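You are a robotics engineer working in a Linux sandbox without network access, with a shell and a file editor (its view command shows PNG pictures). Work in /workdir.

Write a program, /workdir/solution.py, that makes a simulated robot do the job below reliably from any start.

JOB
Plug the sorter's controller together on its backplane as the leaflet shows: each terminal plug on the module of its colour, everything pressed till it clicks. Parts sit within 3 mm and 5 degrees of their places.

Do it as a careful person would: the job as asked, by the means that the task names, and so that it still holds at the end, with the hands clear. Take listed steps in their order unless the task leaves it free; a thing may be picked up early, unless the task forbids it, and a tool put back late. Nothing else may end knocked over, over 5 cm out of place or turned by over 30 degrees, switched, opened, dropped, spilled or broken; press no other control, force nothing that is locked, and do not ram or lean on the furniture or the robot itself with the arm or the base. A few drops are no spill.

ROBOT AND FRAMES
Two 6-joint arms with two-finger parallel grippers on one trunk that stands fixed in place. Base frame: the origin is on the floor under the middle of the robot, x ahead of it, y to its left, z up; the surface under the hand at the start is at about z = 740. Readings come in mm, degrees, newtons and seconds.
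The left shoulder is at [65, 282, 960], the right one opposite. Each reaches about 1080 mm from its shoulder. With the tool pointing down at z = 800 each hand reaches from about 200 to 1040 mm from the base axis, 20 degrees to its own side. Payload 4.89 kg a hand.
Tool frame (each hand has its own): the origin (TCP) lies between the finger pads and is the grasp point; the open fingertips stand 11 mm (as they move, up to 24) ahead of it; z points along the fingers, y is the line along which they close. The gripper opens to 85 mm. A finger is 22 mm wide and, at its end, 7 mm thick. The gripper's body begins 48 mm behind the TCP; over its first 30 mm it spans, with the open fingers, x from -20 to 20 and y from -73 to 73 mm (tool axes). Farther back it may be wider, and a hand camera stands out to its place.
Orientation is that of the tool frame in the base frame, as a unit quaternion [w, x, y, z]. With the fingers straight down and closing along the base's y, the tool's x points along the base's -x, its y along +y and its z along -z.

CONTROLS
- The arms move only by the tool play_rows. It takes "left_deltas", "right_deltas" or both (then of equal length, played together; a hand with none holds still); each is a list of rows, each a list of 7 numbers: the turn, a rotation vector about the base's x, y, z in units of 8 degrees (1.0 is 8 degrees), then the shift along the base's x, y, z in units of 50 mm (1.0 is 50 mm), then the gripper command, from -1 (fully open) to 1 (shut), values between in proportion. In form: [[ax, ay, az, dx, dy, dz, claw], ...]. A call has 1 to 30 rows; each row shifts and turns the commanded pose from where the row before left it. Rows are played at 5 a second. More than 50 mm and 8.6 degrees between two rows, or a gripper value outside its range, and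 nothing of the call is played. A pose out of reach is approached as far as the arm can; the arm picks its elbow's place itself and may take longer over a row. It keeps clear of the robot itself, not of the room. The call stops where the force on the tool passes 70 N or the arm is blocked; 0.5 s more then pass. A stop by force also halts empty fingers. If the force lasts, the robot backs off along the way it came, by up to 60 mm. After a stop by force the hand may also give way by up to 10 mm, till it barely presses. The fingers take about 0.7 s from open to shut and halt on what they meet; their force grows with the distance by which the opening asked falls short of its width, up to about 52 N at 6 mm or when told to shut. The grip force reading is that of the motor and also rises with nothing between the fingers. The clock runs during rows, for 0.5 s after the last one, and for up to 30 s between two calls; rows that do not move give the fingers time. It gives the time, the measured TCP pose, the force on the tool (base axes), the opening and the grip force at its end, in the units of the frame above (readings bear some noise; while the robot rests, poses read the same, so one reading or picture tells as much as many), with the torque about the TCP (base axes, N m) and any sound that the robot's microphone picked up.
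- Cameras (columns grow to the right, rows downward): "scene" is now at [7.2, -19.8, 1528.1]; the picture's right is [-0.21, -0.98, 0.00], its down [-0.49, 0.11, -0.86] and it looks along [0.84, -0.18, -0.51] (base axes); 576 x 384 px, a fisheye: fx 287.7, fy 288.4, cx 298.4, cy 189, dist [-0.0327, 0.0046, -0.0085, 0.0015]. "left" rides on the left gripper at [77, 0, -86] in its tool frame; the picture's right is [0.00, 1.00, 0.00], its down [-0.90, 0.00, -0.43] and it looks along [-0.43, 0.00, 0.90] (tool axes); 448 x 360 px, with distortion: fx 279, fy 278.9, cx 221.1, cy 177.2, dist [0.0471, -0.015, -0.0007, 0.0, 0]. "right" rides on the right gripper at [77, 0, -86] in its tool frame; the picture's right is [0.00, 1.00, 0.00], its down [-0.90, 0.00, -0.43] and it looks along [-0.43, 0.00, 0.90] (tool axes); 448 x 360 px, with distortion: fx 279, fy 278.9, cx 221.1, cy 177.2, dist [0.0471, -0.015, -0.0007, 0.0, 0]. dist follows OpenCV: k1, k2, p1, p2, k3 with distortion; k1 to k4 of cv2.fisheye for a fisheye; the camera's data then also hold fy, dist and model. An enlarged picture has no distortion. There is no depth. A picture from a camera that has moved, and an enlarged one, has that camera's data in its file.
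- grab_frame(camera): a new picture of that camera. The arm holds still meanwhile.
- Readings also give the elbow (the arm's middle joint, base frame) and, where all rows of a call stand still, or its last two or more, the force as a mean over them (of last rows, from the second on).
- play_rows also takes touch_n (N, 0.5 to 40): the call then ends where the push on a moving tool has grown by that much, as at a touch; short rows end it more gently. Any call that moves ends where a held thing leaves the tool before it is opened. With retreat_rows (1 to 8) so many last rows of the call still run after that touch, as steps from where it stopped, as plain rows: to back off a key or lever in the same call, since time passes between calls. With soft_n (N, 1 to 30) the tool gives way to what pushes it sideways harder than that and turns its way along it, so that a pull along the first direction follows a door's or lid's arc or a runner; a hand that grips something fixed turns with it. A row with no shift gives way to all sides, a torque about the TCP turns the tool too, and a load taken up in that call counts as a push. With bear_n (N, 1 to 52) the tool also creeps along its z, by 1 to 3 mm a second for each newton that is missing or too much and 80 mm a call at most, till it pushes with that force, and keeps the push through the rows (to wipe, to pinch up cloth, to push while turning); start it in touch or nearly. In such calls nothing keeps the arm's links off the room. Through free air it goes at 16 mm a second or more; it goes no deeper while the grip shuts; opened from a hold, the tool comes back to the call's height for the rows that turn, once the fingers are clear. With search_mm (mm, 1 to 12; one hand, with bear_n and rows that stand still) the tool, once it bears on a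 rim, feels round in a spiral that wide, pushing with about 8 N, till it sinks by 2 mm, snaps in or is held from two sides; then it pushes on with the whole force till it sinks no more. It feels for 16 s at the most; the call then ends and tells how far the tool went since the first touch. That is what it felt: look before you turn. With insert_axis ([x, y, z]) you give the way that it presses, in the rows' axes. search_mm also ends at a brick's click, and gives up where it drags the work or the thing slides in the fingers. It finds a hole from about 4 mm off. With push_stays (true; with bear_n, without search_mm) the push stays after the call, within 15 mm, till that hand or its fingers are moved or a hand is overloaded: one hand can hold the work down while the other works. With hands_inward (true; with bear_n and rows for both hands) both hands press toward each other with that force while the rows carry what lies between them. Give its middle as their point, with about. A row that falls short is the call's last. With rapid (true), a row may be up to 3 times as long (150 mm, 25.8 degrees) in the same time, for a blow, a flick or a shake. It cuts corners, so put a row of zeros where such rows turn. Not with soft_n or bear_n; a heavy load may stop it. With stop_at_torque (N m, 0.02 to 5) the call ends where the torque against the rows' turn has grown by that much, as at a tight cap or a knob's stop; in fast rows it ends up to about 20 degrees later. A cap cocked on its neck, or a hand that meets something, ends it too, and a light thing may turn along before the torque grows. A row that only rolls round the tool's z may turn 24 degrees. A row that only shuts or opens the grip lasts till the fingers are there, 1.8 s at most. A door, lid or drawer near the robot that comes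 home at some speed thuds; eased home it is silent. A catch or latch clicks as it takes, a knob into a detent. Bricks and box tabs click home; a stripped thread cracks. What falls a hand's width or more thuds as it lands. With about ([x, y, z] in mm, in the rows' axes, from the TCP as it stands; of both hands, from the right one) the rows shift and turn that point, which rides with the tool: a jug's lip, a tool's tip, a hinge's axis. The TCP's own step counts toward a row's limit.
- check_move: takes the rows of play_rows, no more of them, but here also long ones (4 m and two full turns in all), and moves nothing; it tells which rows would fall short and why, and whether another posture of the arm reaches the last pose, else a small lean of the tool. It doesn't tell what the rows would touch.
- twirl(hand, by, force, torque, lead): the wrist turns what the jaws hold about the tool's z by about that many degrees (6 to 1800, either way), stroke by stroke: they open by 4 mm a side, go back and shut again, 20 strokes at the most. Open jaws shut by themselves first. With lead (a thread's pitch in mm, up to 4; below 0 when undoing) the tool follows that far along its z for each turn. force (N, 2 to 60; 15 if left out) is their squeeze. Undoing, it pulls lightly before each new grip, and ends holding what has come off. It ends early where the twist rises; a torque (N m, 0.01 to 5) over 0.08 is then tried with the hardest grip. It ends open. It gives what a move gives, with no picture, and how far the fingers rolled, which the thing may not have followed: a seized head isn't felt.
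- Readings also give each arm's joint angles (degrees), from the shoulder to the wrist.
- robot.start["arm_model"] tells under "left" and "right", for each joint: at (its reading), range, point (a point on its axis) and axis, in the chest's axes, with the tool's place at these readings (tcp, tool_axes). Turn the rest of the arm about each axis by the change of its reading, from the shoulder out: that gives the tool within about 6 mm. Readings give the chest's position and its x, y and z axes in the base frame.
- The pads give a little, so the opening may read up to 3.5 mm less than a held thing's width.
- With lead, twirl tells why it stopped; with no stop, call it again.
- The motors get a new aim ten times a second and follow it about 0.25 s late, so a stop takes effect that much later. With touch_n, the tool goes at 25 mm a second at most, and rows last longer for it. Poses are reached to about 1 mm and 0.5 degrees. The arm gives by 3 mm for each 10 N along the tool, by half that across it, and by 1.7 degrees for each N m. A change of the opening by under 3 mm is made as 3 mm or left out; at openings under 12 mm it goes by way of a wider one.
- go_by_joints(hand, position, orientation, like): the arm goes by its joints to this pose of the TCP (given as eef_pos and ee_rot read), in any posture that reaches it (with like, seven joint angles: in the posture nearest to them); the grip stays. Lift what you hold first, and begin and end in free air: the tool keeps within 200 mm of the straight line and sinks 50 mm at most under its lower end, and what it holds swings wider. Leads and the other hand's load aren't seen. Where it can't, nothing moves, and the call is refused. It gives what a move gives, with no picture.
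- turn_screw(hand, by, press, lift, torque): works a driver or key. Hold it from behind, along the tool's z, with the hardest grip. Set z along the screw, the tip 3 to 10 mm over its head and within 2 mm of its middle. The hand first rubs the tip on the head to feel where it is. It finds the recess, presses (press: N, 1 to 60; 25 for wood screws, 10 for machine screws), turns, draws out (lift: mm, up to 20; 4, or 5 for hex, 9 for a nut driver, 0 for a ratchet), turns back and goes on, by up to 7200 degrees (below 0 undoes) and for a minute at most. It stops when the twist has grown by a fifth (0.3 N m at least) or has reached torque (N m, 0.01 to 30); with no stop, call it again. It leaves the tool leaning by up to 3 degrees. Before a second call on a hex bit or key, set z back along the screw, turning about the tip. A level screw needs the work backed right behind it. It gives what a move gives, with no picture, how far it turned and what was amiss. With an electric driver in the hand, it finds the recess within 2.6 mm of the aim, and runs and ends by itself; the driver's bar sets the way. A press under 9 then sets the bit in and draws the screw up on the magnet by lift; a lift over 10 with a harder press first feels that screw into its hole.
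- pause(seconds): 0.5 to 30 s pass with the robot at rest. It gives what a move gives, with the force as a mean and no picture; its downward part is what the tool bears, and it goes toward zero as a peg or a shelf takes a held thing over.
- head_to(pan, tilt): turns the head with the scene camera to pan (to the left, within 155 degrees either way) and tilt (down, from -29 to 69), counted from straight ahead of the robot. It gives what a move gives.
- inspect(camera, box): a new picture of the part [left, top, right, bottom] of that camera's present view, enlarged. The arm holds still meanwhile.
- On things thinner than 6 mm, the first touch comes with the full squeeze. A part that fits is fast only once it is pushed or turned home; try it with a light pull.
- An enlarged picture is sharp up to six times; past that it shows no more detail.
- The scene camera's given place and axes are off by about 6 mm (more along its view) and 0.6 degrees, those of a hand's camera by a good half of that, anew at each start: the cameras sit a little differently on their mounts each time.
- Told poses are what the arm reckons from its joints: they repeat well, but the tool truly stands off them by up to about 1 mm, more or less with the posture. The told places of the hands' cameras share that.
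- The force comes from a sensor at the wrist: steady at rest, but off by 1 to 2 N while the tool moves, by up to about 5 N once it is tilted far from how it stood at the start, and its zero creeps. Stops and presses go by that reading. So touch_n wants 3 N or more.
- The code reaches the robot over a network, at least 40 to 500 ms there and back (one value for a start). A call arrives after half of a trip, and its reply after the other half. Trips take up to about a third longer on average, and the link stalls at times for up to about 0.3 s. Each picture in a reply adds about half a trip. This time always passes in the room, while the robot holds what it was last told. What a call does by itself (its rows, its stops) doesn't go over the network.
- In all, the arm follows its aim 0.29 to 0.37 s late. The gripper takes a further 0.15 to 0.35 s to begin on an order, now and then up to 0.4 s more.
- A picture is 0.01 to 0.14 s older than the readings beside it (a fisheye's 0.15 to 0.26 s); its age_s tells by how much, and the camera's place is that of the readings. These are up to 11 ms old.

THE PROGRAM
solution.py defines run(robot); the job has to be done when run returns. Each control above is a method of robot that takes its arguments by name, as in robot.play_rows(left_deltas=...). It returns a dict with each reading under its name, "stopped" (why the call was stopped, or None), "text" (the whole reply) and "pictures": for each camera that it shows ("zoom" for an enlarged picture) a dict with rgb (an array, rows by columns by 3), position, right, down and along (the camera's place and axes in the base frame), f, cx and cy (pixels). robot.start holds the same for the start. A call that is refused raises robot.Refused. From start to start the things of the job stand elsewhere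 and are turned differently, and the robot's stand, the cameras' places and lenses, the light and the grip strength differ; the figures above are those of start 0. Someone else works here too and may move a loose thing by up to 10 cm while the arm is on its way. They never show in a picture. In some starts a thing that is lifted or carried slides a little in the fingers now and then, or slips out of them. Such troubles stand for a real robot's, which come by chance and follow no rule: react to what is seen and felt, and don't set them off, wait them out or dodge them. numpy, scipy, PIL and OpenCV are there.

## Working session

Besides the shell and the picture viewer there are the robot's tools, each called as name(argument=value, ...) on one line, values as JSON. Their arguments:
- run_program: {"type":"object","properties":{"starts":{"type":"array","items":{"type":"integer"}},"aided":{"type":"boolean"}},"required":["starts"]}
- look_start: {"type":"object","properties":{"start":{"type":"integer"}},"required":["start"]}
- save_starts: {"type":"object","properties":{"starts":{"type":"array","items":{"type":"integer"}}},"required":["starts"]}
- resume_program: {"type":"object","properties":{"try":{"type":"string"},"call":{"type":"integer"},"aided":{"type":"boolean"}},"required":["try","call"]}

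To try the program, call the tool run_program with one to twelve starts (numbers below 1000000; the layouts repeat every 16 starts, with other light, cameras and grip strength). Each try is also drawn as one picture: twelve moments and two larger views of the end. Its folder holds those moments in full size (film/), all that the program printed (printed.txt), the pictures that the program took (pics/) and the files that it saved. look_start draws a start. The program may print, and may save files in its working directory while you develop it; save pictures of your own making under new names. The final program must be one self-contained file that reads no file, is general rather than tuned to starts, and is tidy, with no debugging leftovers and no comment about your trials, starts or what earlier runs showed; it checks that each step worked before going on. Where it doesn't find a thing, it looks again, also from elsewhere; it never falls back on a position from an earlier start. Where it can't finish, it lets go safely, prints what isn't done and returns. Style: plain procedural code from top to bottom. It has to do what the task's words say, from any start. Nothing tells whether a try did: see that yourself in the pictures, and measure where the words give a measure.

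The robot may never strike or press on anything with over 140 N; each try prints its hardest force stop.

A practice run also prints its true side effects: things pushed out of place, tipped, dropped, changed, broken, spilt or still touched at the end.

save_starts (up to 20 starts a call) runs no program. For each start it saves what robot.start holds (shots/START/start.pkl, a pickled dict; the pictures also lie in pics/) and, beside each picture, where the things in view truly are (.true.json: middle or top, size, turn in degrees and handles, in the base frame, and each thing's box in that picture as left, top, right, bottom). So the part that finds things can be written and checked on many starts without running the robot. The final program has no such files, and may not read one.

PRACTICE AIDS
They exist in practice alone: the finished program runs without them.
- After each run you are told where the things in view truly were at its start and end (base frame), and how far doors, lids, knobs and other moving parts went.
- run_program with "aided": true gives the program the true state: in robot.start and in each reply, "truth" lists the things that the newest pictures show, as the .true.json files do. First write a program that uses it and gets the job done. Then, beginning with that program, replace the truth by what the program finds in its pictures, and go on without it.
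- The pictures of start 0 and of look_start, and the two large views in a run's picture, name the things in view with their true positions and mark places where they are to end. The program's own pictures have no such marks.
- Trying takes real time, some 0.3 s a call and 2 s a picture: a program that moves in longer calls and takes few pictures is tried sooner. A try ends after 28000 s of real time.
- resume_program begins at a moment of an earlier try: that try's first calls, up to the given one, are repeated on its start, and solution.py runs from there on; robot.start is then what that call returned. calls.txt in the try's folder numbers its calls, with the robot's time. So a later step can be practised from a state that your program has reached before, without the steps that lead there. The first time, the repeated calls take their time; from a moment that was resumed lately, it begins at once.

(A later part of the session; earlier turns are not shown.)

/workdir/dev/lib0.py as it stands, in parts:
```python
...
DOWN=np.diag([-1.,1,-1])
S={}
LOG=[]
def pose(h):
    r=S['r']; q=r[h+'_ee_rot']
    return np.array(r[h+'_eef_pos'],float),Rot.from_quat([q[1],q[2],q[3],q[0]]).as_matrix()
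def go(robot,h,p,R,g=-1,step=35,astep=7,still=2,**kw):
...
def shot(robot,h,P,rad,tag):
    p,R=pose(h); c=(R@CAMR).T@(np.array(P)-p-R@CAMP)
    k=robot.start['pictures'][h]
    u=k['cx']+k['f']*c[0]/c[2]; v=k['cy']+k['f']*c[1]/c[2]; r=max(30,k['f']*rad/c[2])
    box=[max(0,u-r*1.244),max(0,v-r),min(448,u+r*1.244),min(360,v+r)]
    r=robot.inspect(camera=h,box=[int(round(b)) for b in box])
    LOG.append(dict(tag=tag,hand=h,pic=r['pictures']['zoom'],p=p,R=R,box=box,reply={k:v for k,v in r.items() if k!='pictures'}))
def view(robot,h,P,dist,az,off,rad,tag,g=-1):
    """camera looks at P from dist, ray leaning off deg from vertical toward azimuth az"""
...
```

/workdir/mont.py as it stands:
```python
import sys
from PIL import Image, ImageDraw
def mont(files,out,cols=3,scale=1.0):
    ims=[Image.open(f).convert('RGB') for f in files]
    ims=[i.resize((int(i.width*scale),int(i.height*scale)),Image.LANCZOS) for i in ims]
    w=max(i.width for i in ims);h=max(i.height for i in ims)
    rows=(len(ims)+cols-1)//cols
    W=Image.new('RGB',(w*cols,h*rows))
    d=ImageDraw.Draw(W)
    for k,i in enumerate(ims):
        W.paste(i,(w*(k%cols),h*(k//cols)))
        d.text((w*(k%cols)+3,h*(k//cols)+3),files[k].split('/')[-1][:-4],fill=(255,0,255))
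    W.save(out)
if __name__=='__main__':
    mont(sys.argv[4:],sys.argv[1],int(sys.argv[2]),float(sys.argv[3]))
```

View /workdir/pics/m1.png

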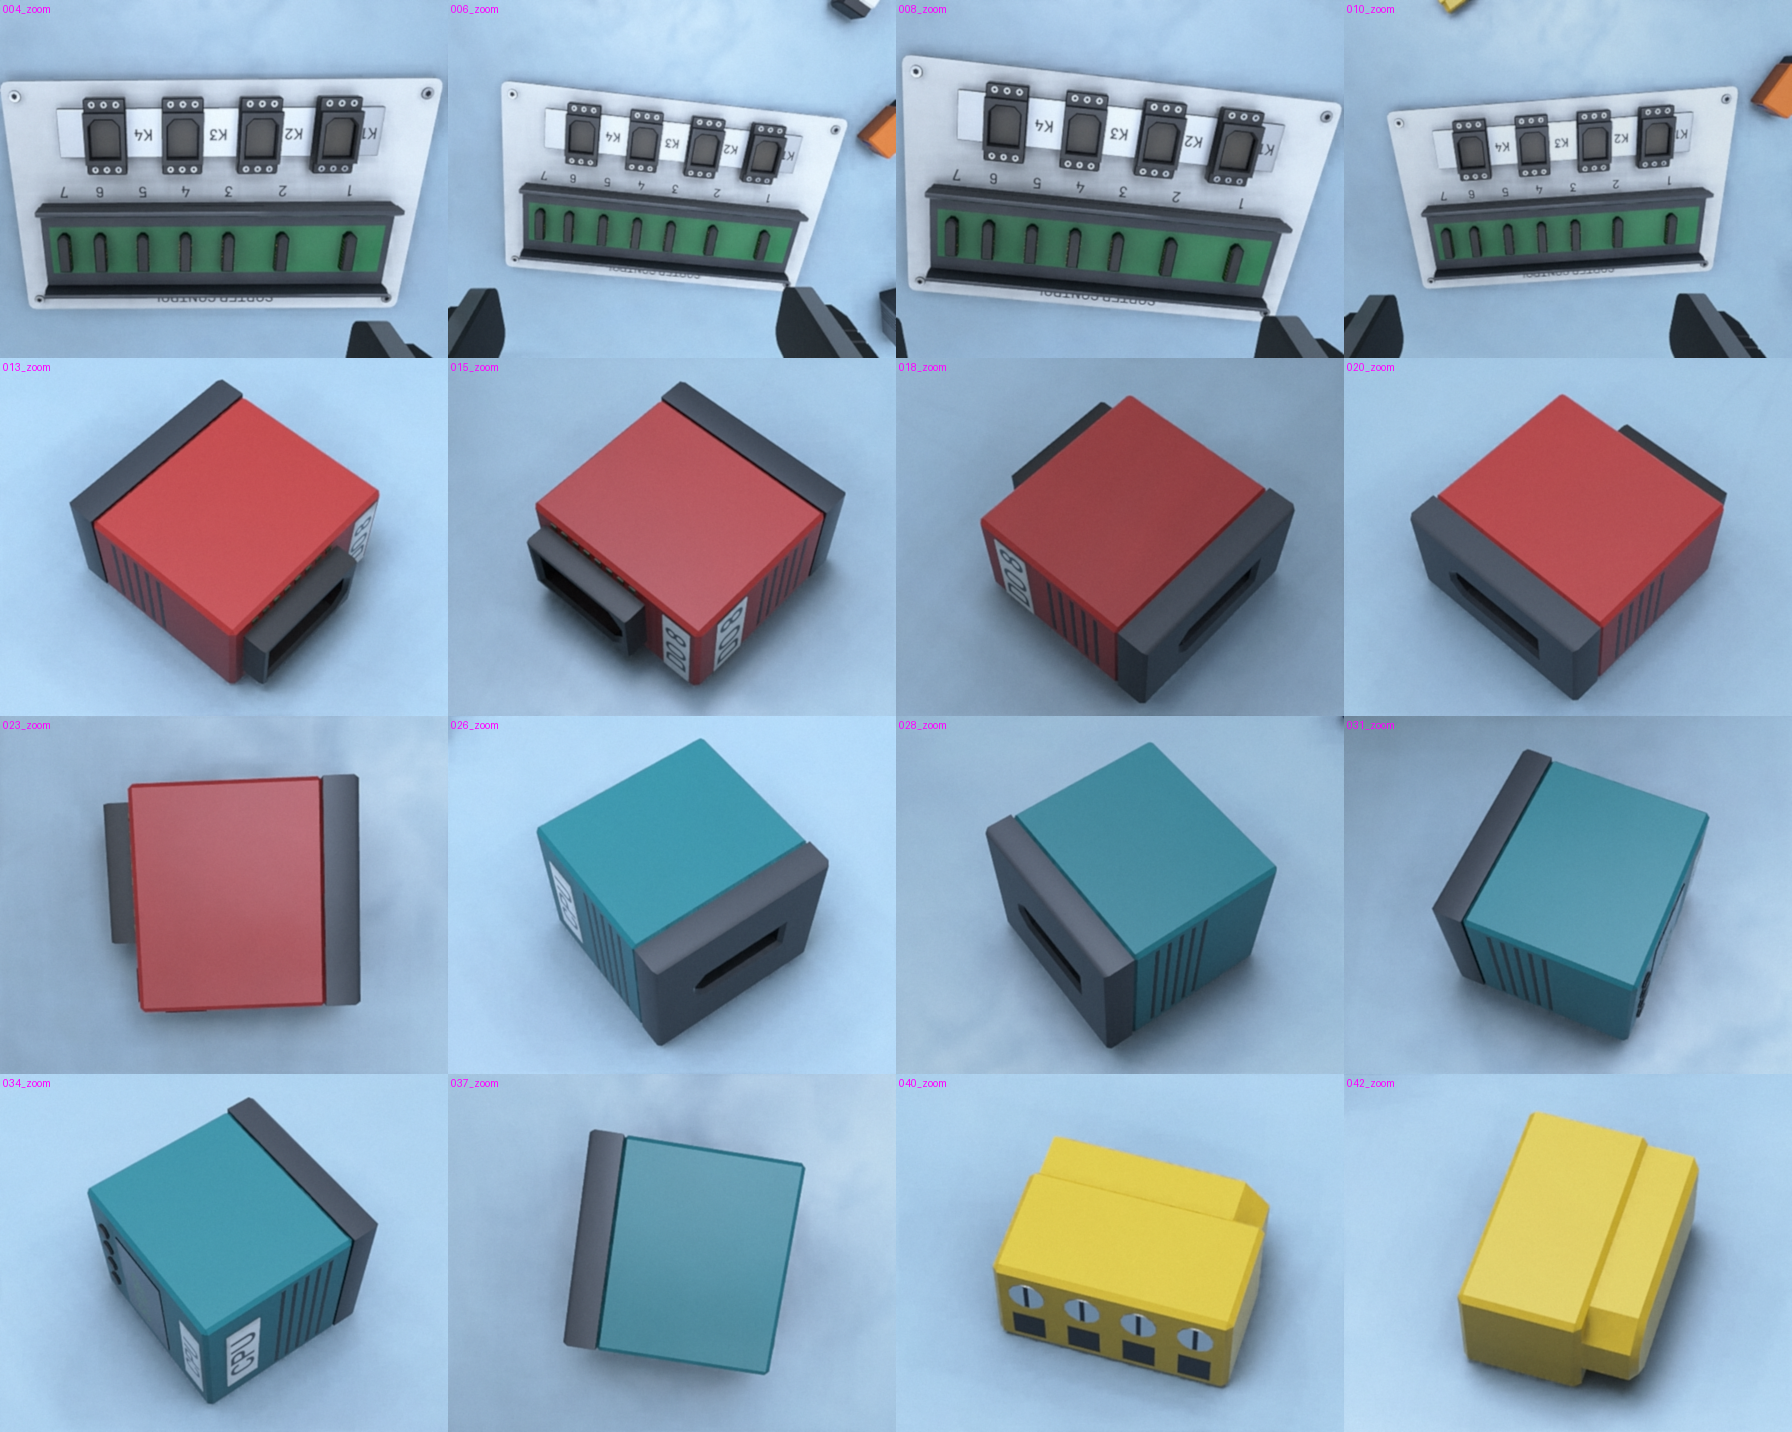

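View /workdir/pics/m2.png

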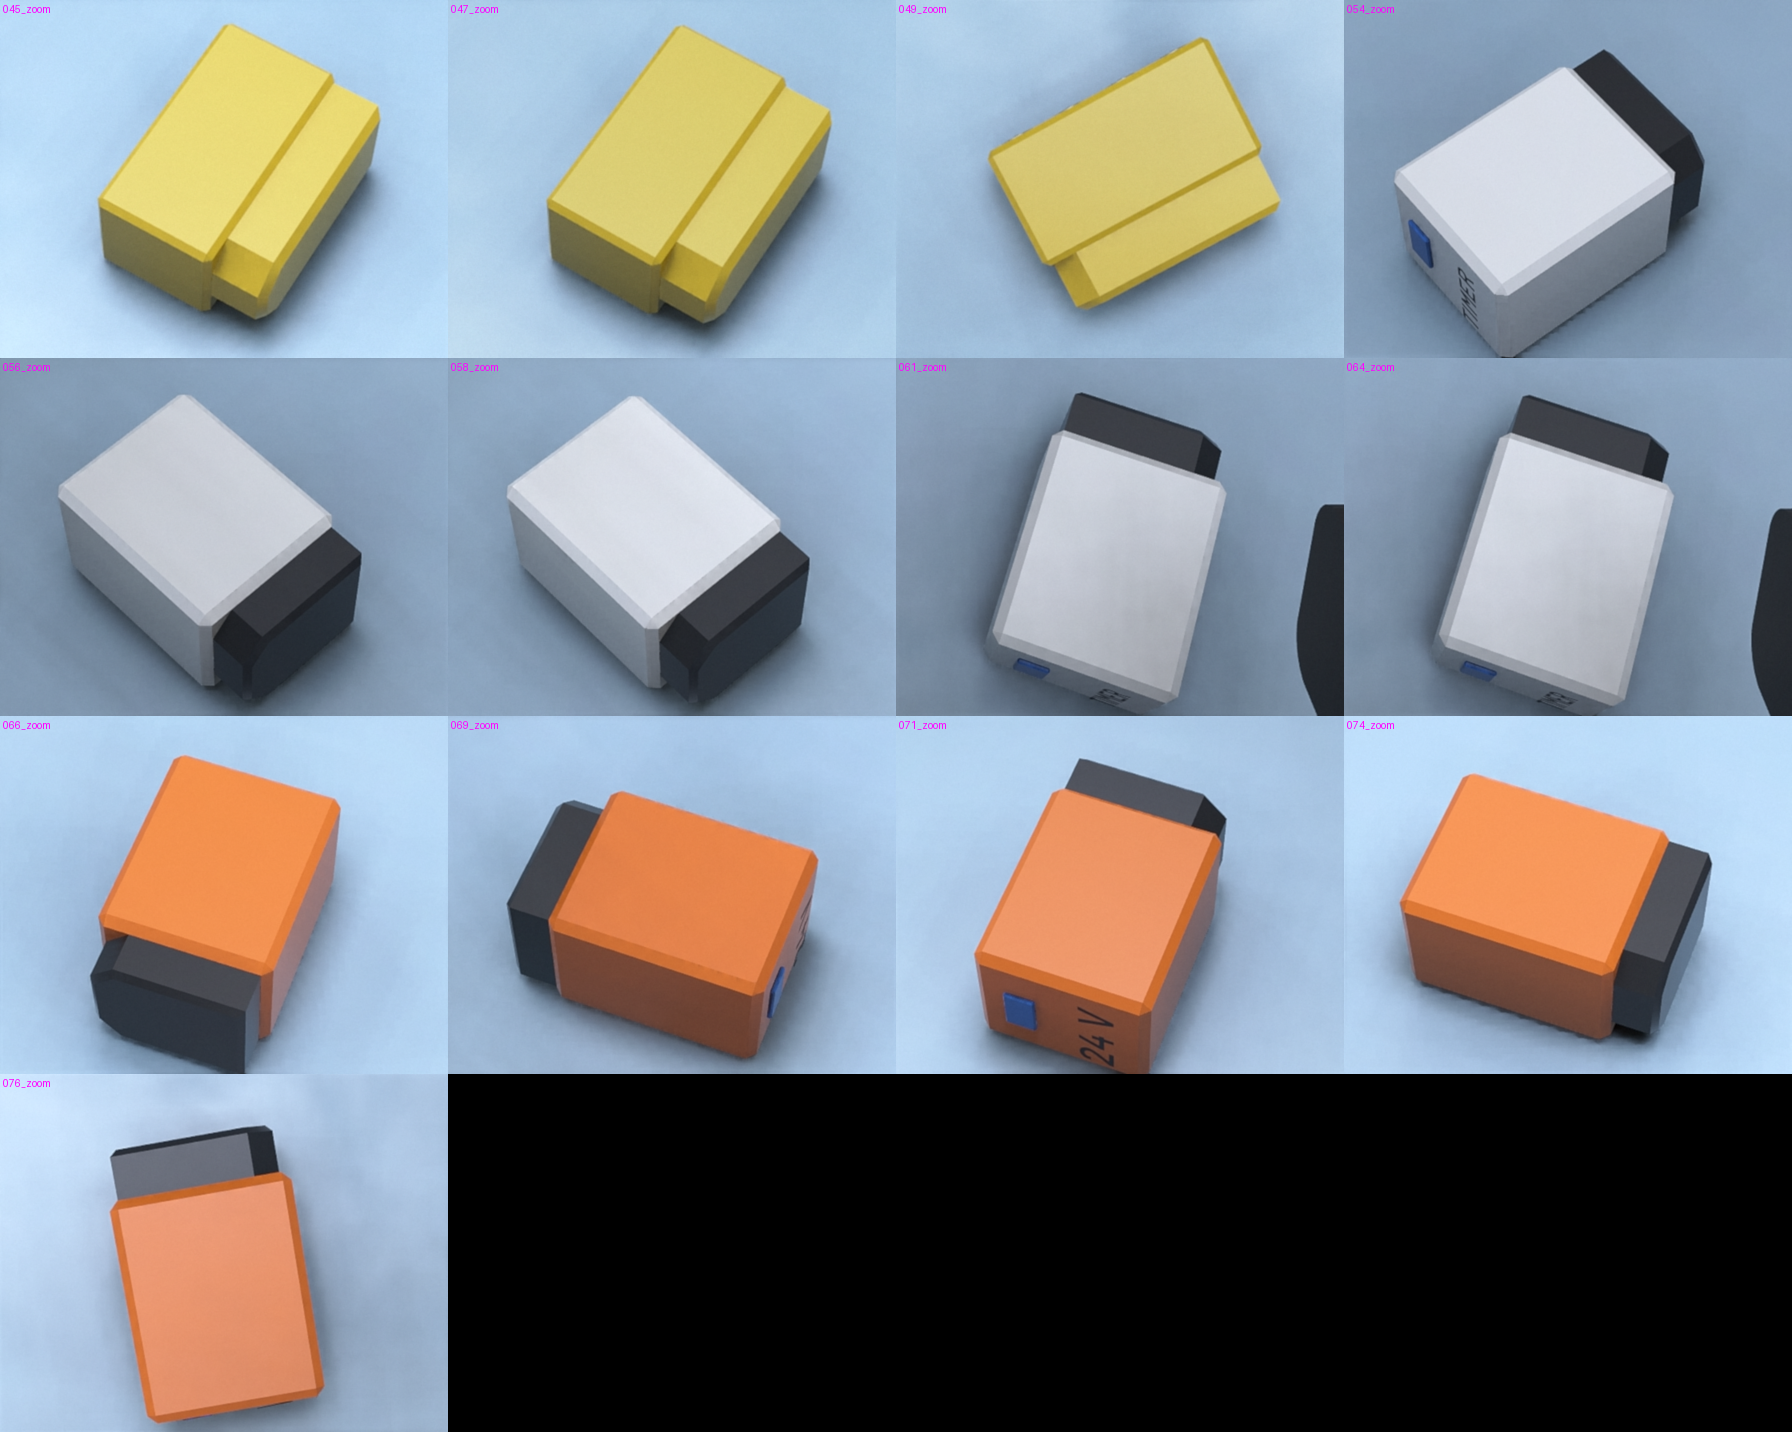

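```bash
cd /workdir; python3 mont.py pics/m1.png 3 1 runs/005_start0/pics/081_zoom.png runs/005_start0/film/0[258]*.png runs/005_start0/film/1[01]*.png
```

```text
(no output)
```

View /workdir/pics/m1.png

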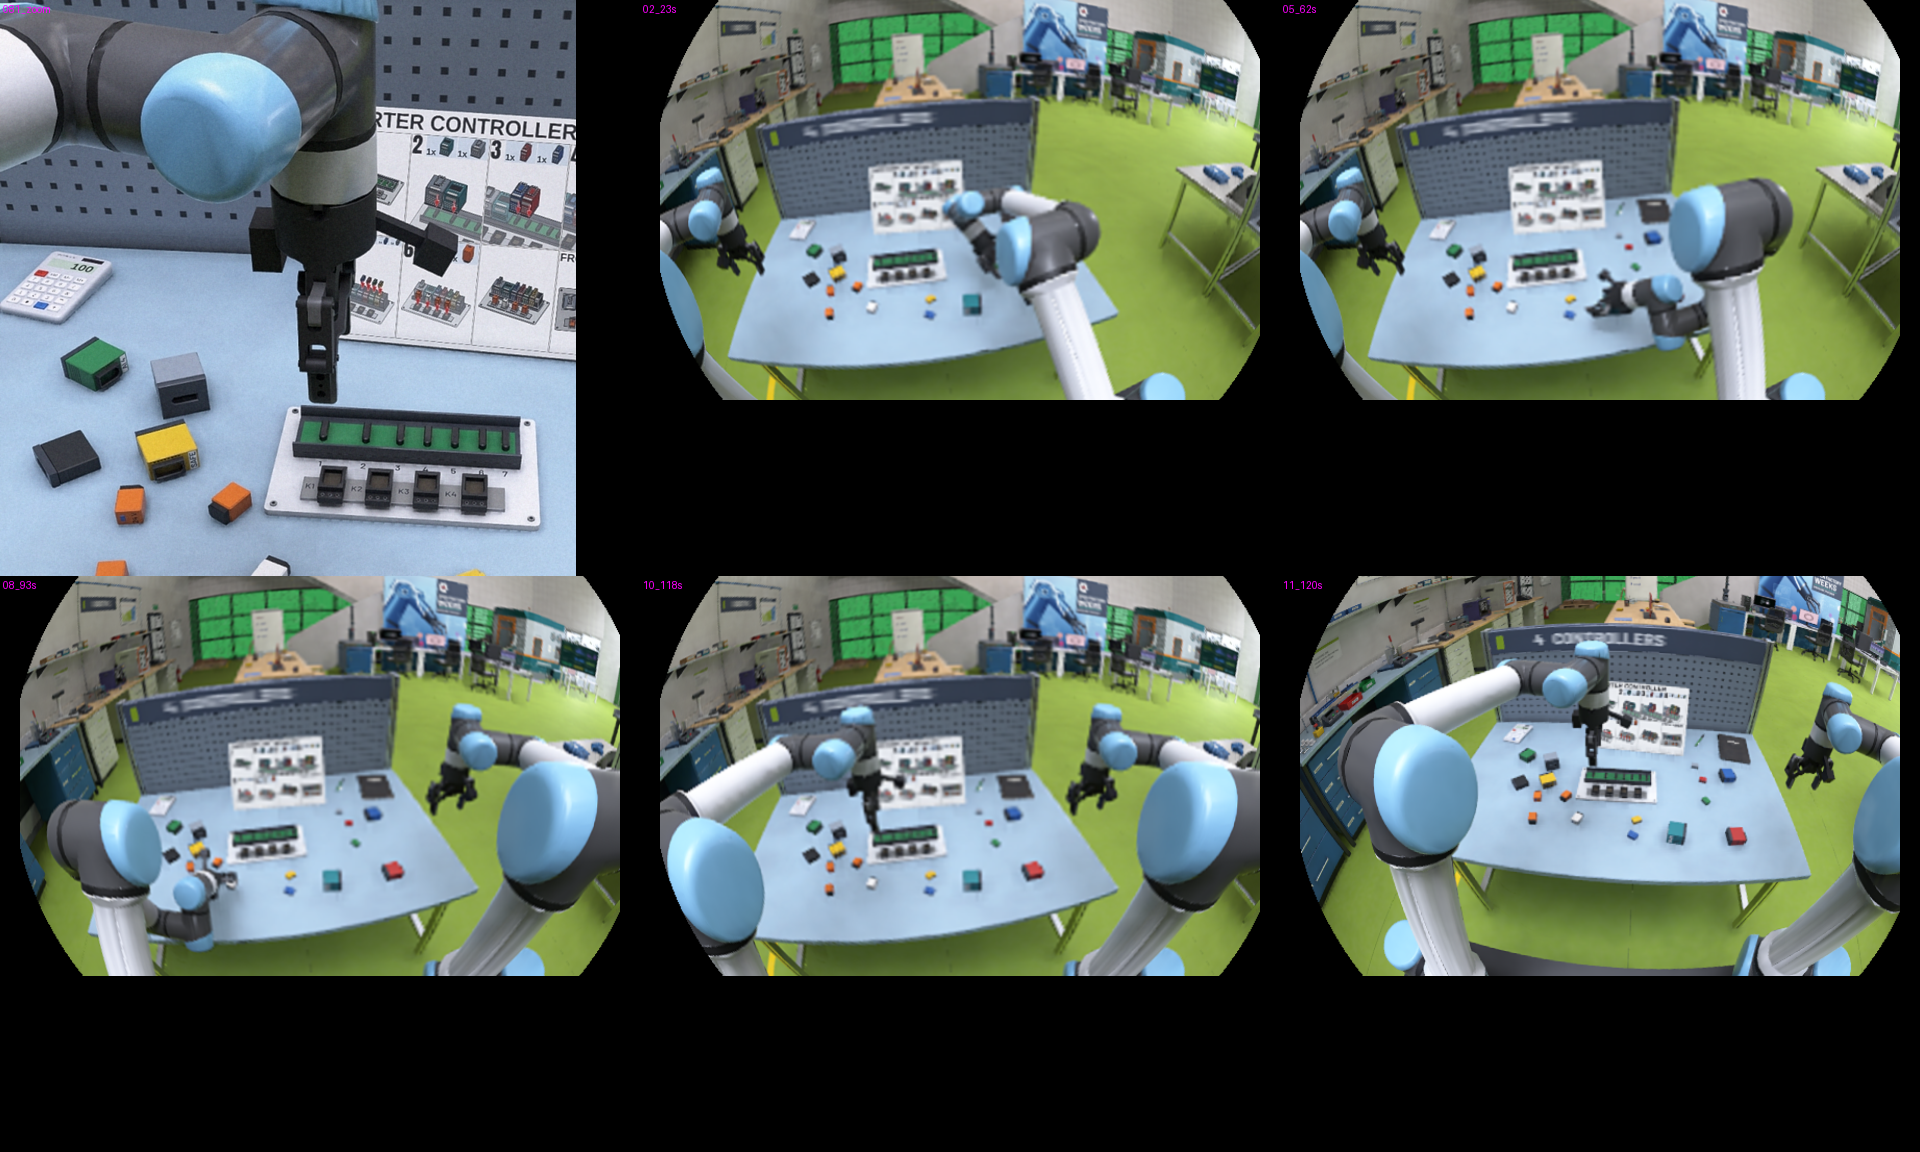

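```bash
cd /workdir; cat > dev/kin.py <<'EOF'
SIDE={'left':1,'right':-1}
def ik(h,p,R):
    s=SIDE[h]; z=R[:,2]
    W=np.array(p,float)-242*z-[60,420*s,960]
    r=np.hypot(W[0],W[1]); phi=np.arctan2(W[1],W[0])+s*np.arcsin(134/r)
    er=np.array([np.cos(phi),np.sin(phi),0]); el=np.array([-er[1],er[0],0])
    a=np.cross(z,el); a/=np.linalg.norm(a)
    V=W-100*a; u,v=V@er,V[2]; d=np.hypot(u,v)
    c=(d*d-425**2-392**2)/(2*425*392)
    if c>1: return None,d
    q4=np.arccos(c); q2=np.arctan2(u,v)-np.arctan2(392*np.sin(q4),425+392*c)
    q5=q2+q4-np.arctan2(a@er,a[2])+np.pi/2
    q6=np.arccos(z@el)
    q7=s*np.arctan2(R[:,1]@a,-R[:,0]@a)
    return np.degrees([-s*phi,q2,0,q4,q5,q6,q7]),d
EOF
cat dev/lib0.py dev/kin.py > solution.py; cat >> solution.py <<'EOF'
def rep(h,t=''):
    p,R=pose(h); q,d=ik(h,p,R)
    print(t,h,p,S['r'][h+'_joint angles'],None if q is None else q.round(1),round(d,1),S['r'][h+'_force'],S['r']['stopped'])
def scene(robot,P,half,tag):
    p=S['scene']
    d=np.array(P)-p['position']; c=np.array([d@p['right'],d@p['down'],d@p['along']])
    r=np.hypot(c[0],c[1]); th=np.arctan2(r,c[2]); k=p['dist']
    t=th*(1+k[0]*th**2+k[1]*th**4+k[2]*th**6+k[3]*th**8)
    u,v=p['cx']+p['f']*t*c[0]/r,p['cy']+p['fy']*t*c[1]/r
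    r=robot.inspect(camera='scene',box=[int(u-half),int(v-half),int(u+half),int(v+half)])
    LOG.append(dict(tag=tag,hand='scene',pic=r['pictures']['zoom'],left=pose('left'),width=S['r']['left_width']))
def run(robot):
    S['r']=robot.start
    go(robot,'right',[500,-520,1050],DOWN); rep('right')
    robot.head_to(pan=0,tilt=45); S['scene']=robot.grab_frame(camera='scene')['pictures']['scene']
    C=S['scene']['position']
    P=np.array([560,100,1000.]); d=(P-C)/np.linalg.norm(P-C)
    z=np.cross(d,[0,0,1]); z/=np.linalg.norm(z); z=z*.7+np.cross(d,z)*.714; z/=np.linalg.norm(z)
    R=np.column_stack([np.cross(d,z),d,z])
    print(go(robot,'left',P+z*80,R)); rep('left'); scene(robot,P,55,'side')
    R=np.column_stack([-d,np.cross(z,-d),z])
    for g in (-1,-.55,-.1,.3,1):
        go(robot,'left',P+z*40,R,g,still=6); scene(robot,P,45,'front'); print(g,S['r']['left_width'])
        r=robot.inspect(camera='left',box=[0,0,448,360]); LOG.append(dict(tag='fingers',hand='left',pic=r['pictures']['zoom'],p=pose('left')[0],R=pose('left')[1],width=S['r']['left_width']))
    rep('left')
    go(robot,'left',[650,200,1000],DOWN)
    B=np.array([848,53,755.])
    for az,off,dist in ((-20,30,280),(-90,40,260),(90,-30,260),(-135,10,230),(30,20,240),(140,-25,260)):
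        e=view(robot,'left',B+[0,40,0],dist,az,off,150,'plate'); print(e); rep('left')
        for Q in ([885,120,755],[805,110,755],[885,0,755]): shot(robot,'left',Q,55,'platez')
    for name,P,rad in [('grey',[962,335,765],55),('black',[833,438,750],50)]:
        for az,off in ((100,-30),(0,35),(-100,-30),(0,8)):
            view(robot,'left',P,210,az,off,rad,name)
    rep('left')
    # contact behaviour
    go(robot,'left',[640,100,900],DOWN,1); go(robot,'left',[640,100,785],DOWN,1); rep('left')
    S['r']=robot.play_rows(left_deltas=[[0,0,0,0,0,-.04,1]]*20,touch_n=5); rep('left','touch')
    for i in range(3):
        S['r']=robot.play_rows(left_deltas=[[0,0,0,0,0,-.04,1]]+[[0,0,0,0,0,0,1]]*3); rep('left','2mm')
    S['r']=robot.pause(seconds=1); rep('left','pause')
    S['r']=robot.play_rows(left_deltas=[[0,0,0,0,0,.4,1]]+[[0,0,0,0,0,0,1]]*3); rep('left','up20')
    for i in range(4):
        S['r']=robot.play_rows(left_deltas=[[0,0,0,.004,0,0,1]]+[[0,0,0,0,0,0,1]]*1); print(pose('left')[0],S['r']['left_ee_rot'])
    pickle.dump(LOG,open('log.pkl','wb'))
EOF
```

```text
(no output)
```

run_program(starts=[0])

```text
start 0: the program ran to its end; ended at 117 s after 79 calls; force stops 0; side effects: none; picture: runs/006_start0/film.png
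truly, at the start (base frame, mm): grey power module middle [962.0, 335.0, 765.0], turned 24.0 degrees; teal processor module middle [620.0, -160.0, 763.0], turned 81.0 degrees; blue input module middle [941.0, -408.0, 755.0], turned -85.0 degrees; red output module middle [618.0, -374.0, 755.0], turned -88.0 degrees; green analogue module middle [1004.0, 454.0, 755.0], turned -121.0 degrees; yellow safety module middle [848.0, 323.0, 755.0], turned -151.0 degrees; black bus end module middle [833.0, 438.0, 750.0], turned -56.0 degrees; grey terminal plug middle [1003.0, -273.0, 747.0], turned -12.0 degrees; blue terminal plug middle [614.0, -16.0, 747.0], turned 150.0 degrees; red terminal plug middle [913.0, -295.0, 747.0], turned -17.0 degrees; green terminal plug middle [793.0, -289.0, 747.0], turned -57.0 degrees; yellow terminal plug middle [684.0, -27.0, 747.0], turned 28.0 degrees; orange relay middle [774.0, 237.0, 751.0], turned 150.0 degrees; white timer relay middle [671.0, 175.0, 751.0], turned -20.0 degrees; orange relay middle [764.0, 344.0, 751.0], turned 11.0 degrees; orange relay middle [652.0, 333.0, 751.0], turned -169.0 degrees
truly, at the end (base frame, mm): grey power module middle [962.0, 335.0, 765.0], turned 24.0 degrees; teal processor module middle [620.0, -160.0, 763.0], turned 81.0 degrees; blue input module middle [941.0, -408.0, 755.0], turned -85.0 degrees; red output module middle [618.0, -374.0, 755.0], turned -88.0 degrees; green analogue module middle [1004.0, 454.0, 755.0], turned -121.0 degrees; yellow safety module middle [848.0, 323.0, 755.0], turned -151.0 degrees; black bus end module middle [833.0, 438.0, 750.0], turned -56.0 degrees; grey terminal plug middle [1003.0, -273.0, 747.0], turned -12.0 degrees; blue terminal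 plug middle [614.0, -16.0, 747.0], turned 150.0 degrees; red terminal plug middle [913.0, -295.0, 747.0], turned -17.0 degrees; green terminal plug middle [793.0, -289.0, 747.0], turned -57.0 degrees; yellow terminal plug middle [684.0, -27.0, 747.0], turned 28.0 degrees; orange relay middle [774.0, 237.0, 751.0], turned 150.0 degrees; white timer relay middle [671.0, 175.0, 751.0], turned -20.0 degrees; orange relay middle [764.0, 344.0, 751.0], turned 11.0 degrees; orange relay middle [652.0, 333.0, 751.0], turned -169.0 degrees
0.1, 0.7]), array([-0.24,  0.08, -0.02]))
 left [848.3 154.1 909.5] [2.1, 48.6, 0.0, 58.3, 107.9, 64.8, -87.7] [  2.1  48.6   0.   58.3 107.8 115.2  87.7] 713.8 [1.2, 0.7, 2.3] None
(array([-0.1,  0.2,  0.3]), array([ 0.1 ,  0.06, -0.29]))
 left [847.9 216.8 865.2] [-7.4, 50.9, 0.0, 66.2, 109.6, 45.6, 79.2] [ -7.4  50.9   0.   66.1 109.4 134.4 -79.2] 685.0 [1.4, 0.3, 3.5] None
(array([  9.8,  66.4, -10.6]), array([ -8.54, -21.22, -58.28]))
 left [837.1 138.7 878.5] [5.9, 43.6, 0.0, 78.4, 142.9, 74.1, 175.4] [   5.9   43.6    0.    78.4  142.9  105.9 -175.4] 633.4 [0.0, -0.1, 2.4] None
(array([-0.4,  0.4,  1. ]), array([ 0.22, -0.04, -0.06]))
 left [849.4  94.5 902.6] [14.5, 54.3, 0.0, 46.1, 103.9, 93.8, 44.2] [ 14.4  54.3   0.   46.  103.9  86.3 -44.3] 752.0 [0.6, 0.1, 0.0] None
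(array([-0.5, -0.3,  0. ]), array([-0.11, -0.14,  0.16]))
 left [760.5 165.7 875.3] [2.0, 35.9, 0.0, 103.9, 173.6, 66.7, 149.3] [   2.    35.9    0.   103.9  173.5  113.3 -149.3] 504.4 [-0.5, -0.6, 2.5] None
 left [871.1 438.8 863.6] [-10.4, 55.2, 0.0, 47.6, 95.8, 91.5, -10.7] [-10.4  55.2   0.   47.6  95.8  88.5  10.7] 747.6 [0.3, -0.2, -0.1] None
 left [639.9 100.4 785.5] [17.3, 38.0, 0.0, 95.1, 133.3, 90.2, 17.4] [ 17.3  38.    0.   95.1 133.3  89.8 -17.4] 551.9 [0.2, 0.2, 0.6] None
touch left [640.4 100.4 763.8] [17.3, 40.1, 0.0, 95.4, 135.7, 90.2, 17.4] [ 17.2  40.1   0.   95.4 135.7  89.8 -17.4] 550.1 [0.3, -0.1, 0.9] stopped in row 14 (left hand): the force on the tool changed by as much as was asked; the commanded pose now lies on the row's line, as far along as the tool got
2mm left [640.4 100.4 763.7] [17.2, 40.1, 0.0, 95.4, 135.6, 90.2, 17.4] [ 17.2  40.1   0.   95.4 135.7  89.8 -17.4] 550.1 [-0.3, 0.5, 5.3] None
2mm left [640.5 100.4 763.7] [17.2, 40.1, 0.0, 95.3, 135.5, 90.2, 17.3] [ 17.2  40.1   0.   95.3 135.5  89.9 -17.3] 550.7 [-1.4, 1.0, 9.9] None
2mm left [640.5 100.4 763.7] [17.2, 40.1, 0.0, 95.3, 135.5, 90.1, 17.3] [ 17.2  40.1   0.   95.3 135.5  89.9 -17.3] 550.7 [-2.7, 1.6, 14.1] None
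pause left [640.5 100.4 763.7] [17.2, 40.1, 0.0, 95.3, 135.5, 90.1, 17.3] [ 17.2  40.1   0.   95.3 135.5  89.9 -17.3] 550.7 [-2.5, 1.6, 14.2] None
up20 left [640.2 100.2 778.2] [17.3, 38.7, 0.0, 95.2, 134.1, 90.2, 17.4] [ 17.3  38.7   0.   95.2 134.1  89.8 -17.4] 551.4 [0.2, 0.6, 0.0] None
[640.2 100.2 778.2] [0.002, -0.001, 1.0, 0.001]
[640.2 100.2 778.2] [0.002, -0.001, 1.0, 0.001]
[641.1 100.1 778.2] [0.002, -0.001, 1.0, 0.001]
[641.1 100.  778.2] [0.002, -0.001, 1.0, 0.001]
```

```bash
cd /workdir; head -14 runs/006_start0/printed.txt | cut -c1-200; F=($(ls runs/006_start0/pics/*zoom.png)); echo ${#F[@]}; python3 mont.py pics/m1.png 3 1 ${F[0]} ${F[1]} ${F[3]} ${F[7]} ${F[2]} ${F[8]} ; python3 mont.py pics/m2.png 4 1 ${F[@]:12:2} ${F[@]:16:2} ${F[@]:20:2} ${F[@]:32:2}  ${F[@]:35:8}
```

```text
 right [ 500.3 -520.  1050. ] [-30.1, -6.8, 0.0, 110.1, 103.3, 90.0, -30.0] [-30.1  -6.8   0.  110.1 103.3  90.   30.1] 468.9 [-0.2, 0.1, 0.3] None
(array([-0.1, -0.6, -0.5]), array([0.05, 0.14, 0.22]))
 left [532.4  37.6 956.8] [6.2, 22.3, 0.0, 102.5, 99.2, 36.4, -68.9] [  6.2  22.3   0.  102.6  99.2 143.7  68.9] 511.6 [3.2, 1.2, 2.8] None
-1 85.1
-0.55 66.2
-0.1 47.4
0.3 30.3
1 0.0
 left [546.2  69.5 978.4] [2.9, 21.1, 0.0, 99.4, 90.7, 37.8, 15.8] [  2.9  21.2   0.   99.5  90.6 142.2 -15.7] 528.7 [3.0, 1.2, 3.1] None
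(array([ 0.1,  0.3, -0.8]), array([-0.15,  0.1 ,  0.12]))
 left [807.3 108.1 933.5] [12.5, 40.1, 0.0, 71.4, 126.3, 88.0, -7.0] [ 12.5  40.1   0.   71.4 126.3  92.1   7.1] 663.9 [-0.2, 0.0, 1.2] None
(array([0.3, 0.1, 0.7]), array([-0.24,  0.08, -0.02]))
 left [848.3 154.1 909.5] [2.1, 48.6, 0.0, 58.3, 107.9, 64.8, -87.7] [  2.1  48.6   0.   58.3 107.8 115.2  87.7] 713.8 [1.2, 0.7, 2.3] None
(array([-0.1,  0.2,  0.3]), array([ 0.1 ,  0.06, -0.29]))
43
```

View /workdir/pics/m1.png

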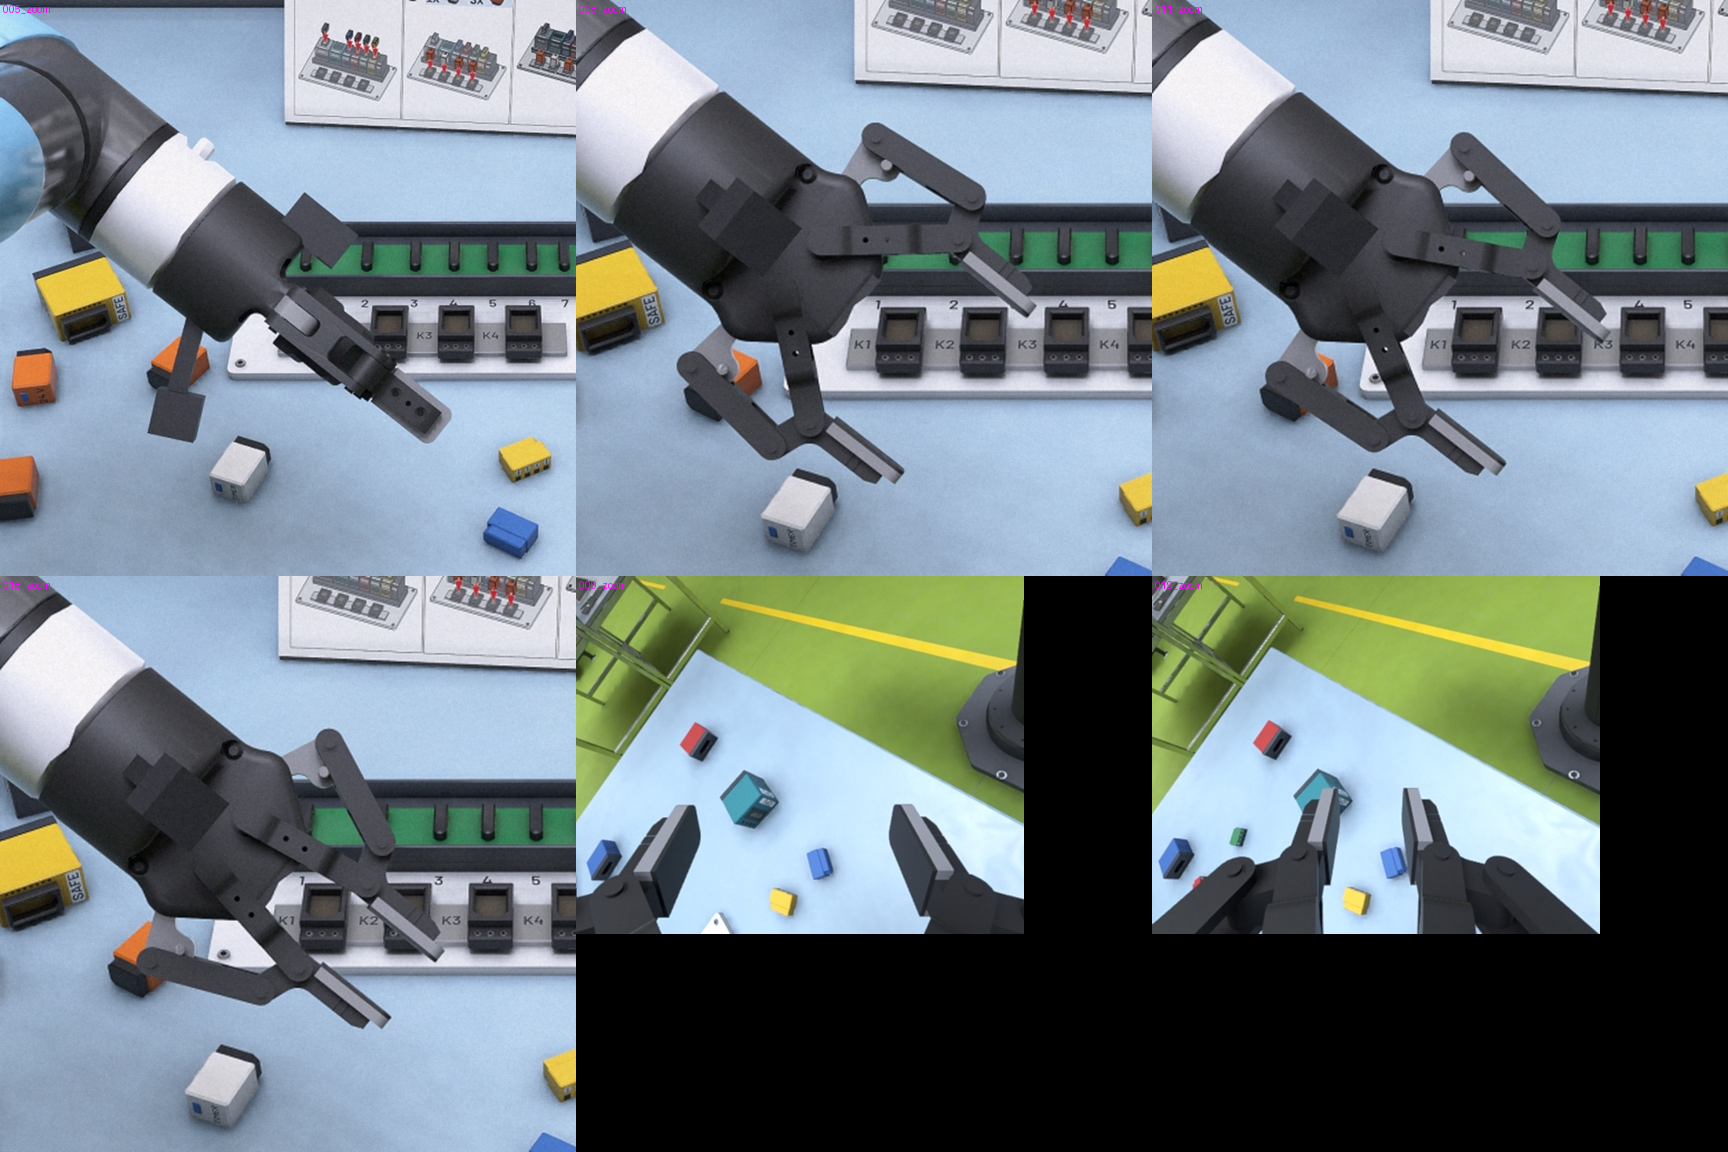

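View /workdir/pics/m2.png

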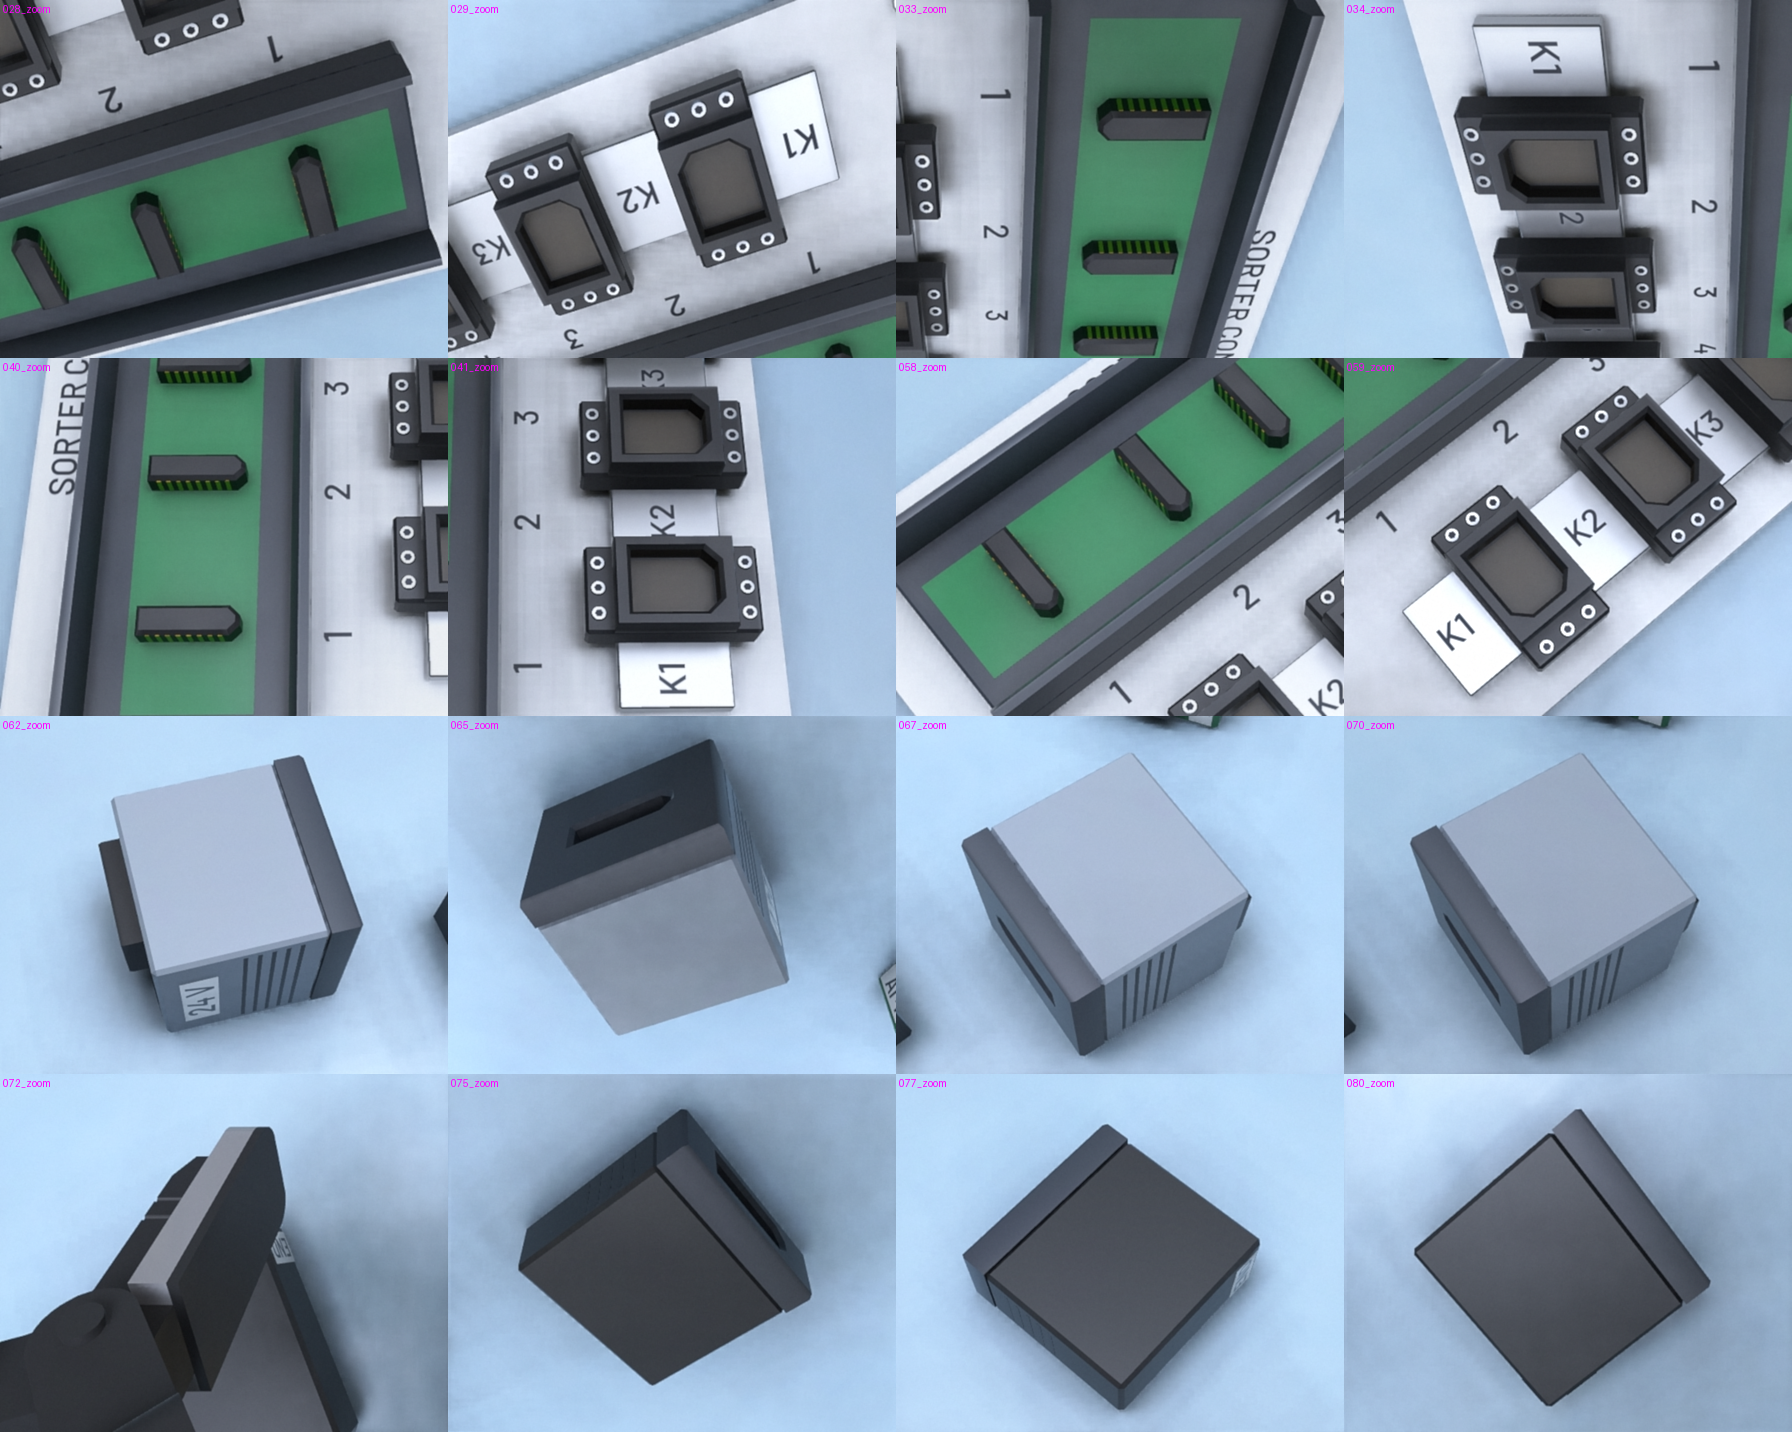

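```bash
cd /workdir; cat > dev/ortho.py <<'EOF'
import numpy as np, cv2
def ortho(pic,O,U,V,ur,vr,s,grid=10,col=(255,0,255)):
    u=np.arange(ur[0],ur[1],1/s); v=np.arange(vr[1],vr[0],-1/s)
    P=np.array(O)+u[None,:,None]*np.array(U)+v[:,None,None]*np.array(V)-pic['position']
    z=P@pic['along']; mx=(pic['cx']+pic['f']*(P@pic['right'])/z).astype('f4'); my=(pic['cy']+pic['f']*(P@pic['down'])/z).astype('f4')
    im=cv2.remap(pic['rgb'],mx,my,cv2.INTER_CUBIC)
    im=(255*(im/255.)**0.6).astype('u1')
    if grid:
        o=im.copy()
        for a in range(int(np.ceil(ur[0]/grid))*grid,int(ur[1]),grid):
            x=int(round((a-ur[0])*s)); cv2.line(o,(x,0),(x,im.shape[0]),col,1)
        for a in range(int(np.ceil(vr[0]/grid))*grid,int(vr[1]),grid):
            y=int(round((vr[1]-a)*s)); cv2.line(o,(0,y),(im.shape[1],y),col,1)
        im=cv2.addWeighted(im,.75,o,.25,0)
        for a in range(int(np.ceil(ur[0]/grid/2))*grid*2,int(ur[1]),2*grid): cv2.putText(im,str(a),(int((a-ur[0])*s)-8,10),0,.33,(200,0,0))
        for a in range(int(np.ceil(vr[0]/grid/2))*grid*2,int(vr[1]),2*grid): cv2.putText(im,str(a),(0,int((vr[1]-a)*s)+3),0,.33,(200,0,0))
    return im
EOF
python3 - <<'EOF'
import sys; sys.path.insert(0,'/workdir/dev')
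from ortho import *; import pickle
L=pickle.load(open('/workdir/runs/006_start0/log.pkl','rb'))
ims=[]
for e in L:
    if e['tag'] in('side','front'):
        p,R=e['left']
        ims.append(ortho(e['pic'],p,R[:,2],R[:,0 if e['tag']=='side' else 1],(-170,40),(-90,110),3))
W=np.vstack([np.hstack(ims[:3]),np.hstack(ims[3:6])])
cv2.imwrite('/workdir/pics/m1.png',W[...,::-1])
print({k:v for k,v in L[2]['pic'].items() if k!='rgb'})
for e in L[11:16]: print(e['box'],e['pic']['f'],e['pic']['cx'],e['pic']['cy'],e['reply']['text'][:10])
EOF
```

```text
{'position': array([ 518.7,  125.9, 1076.7]), 'right': array([-0.5786,  0.6219, -0.5277]), 'down': array([ 0.8156,  0.4469, -0.3676]), 'along': array([ 0.0072, -0.6431, -0.7658]), 'f': 282.2, 'cx': 221.1, 'cy': 176.1, 'age_s': 0.048}
[np.float64(31.77766768812168), 0, np.float64(410.8195386455651), np.float64(278.12809215710195)] 335.9 223.4 218.1 1.20 times
[np.float64(192.12039143329878), np.float64(94.74177016111813), np.float64(323.2036383966449), np.float64(200.11415517988516)] 955.6 100.1 280.1 3.43 times
[np.float64(144.85917492296892), np.float64(16.69018110713788), np.float64(300.9014332407319), np.float64(142.12608007640074)] 804.9 218.4 457.5 2.88 times
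[np.float64(95.56141667247336), np.float64(128.69494249367042), np.float64(215.60702765069846), np.float64(225.19462977520183)] 1042.7 465.3 179.8 3.74 times
[np.float64(17.50051251470225), 0, np.float64(424.55137832838534), np.float64(287.6109196985643)] 313.4 223.4 203.5 1.12 times
```

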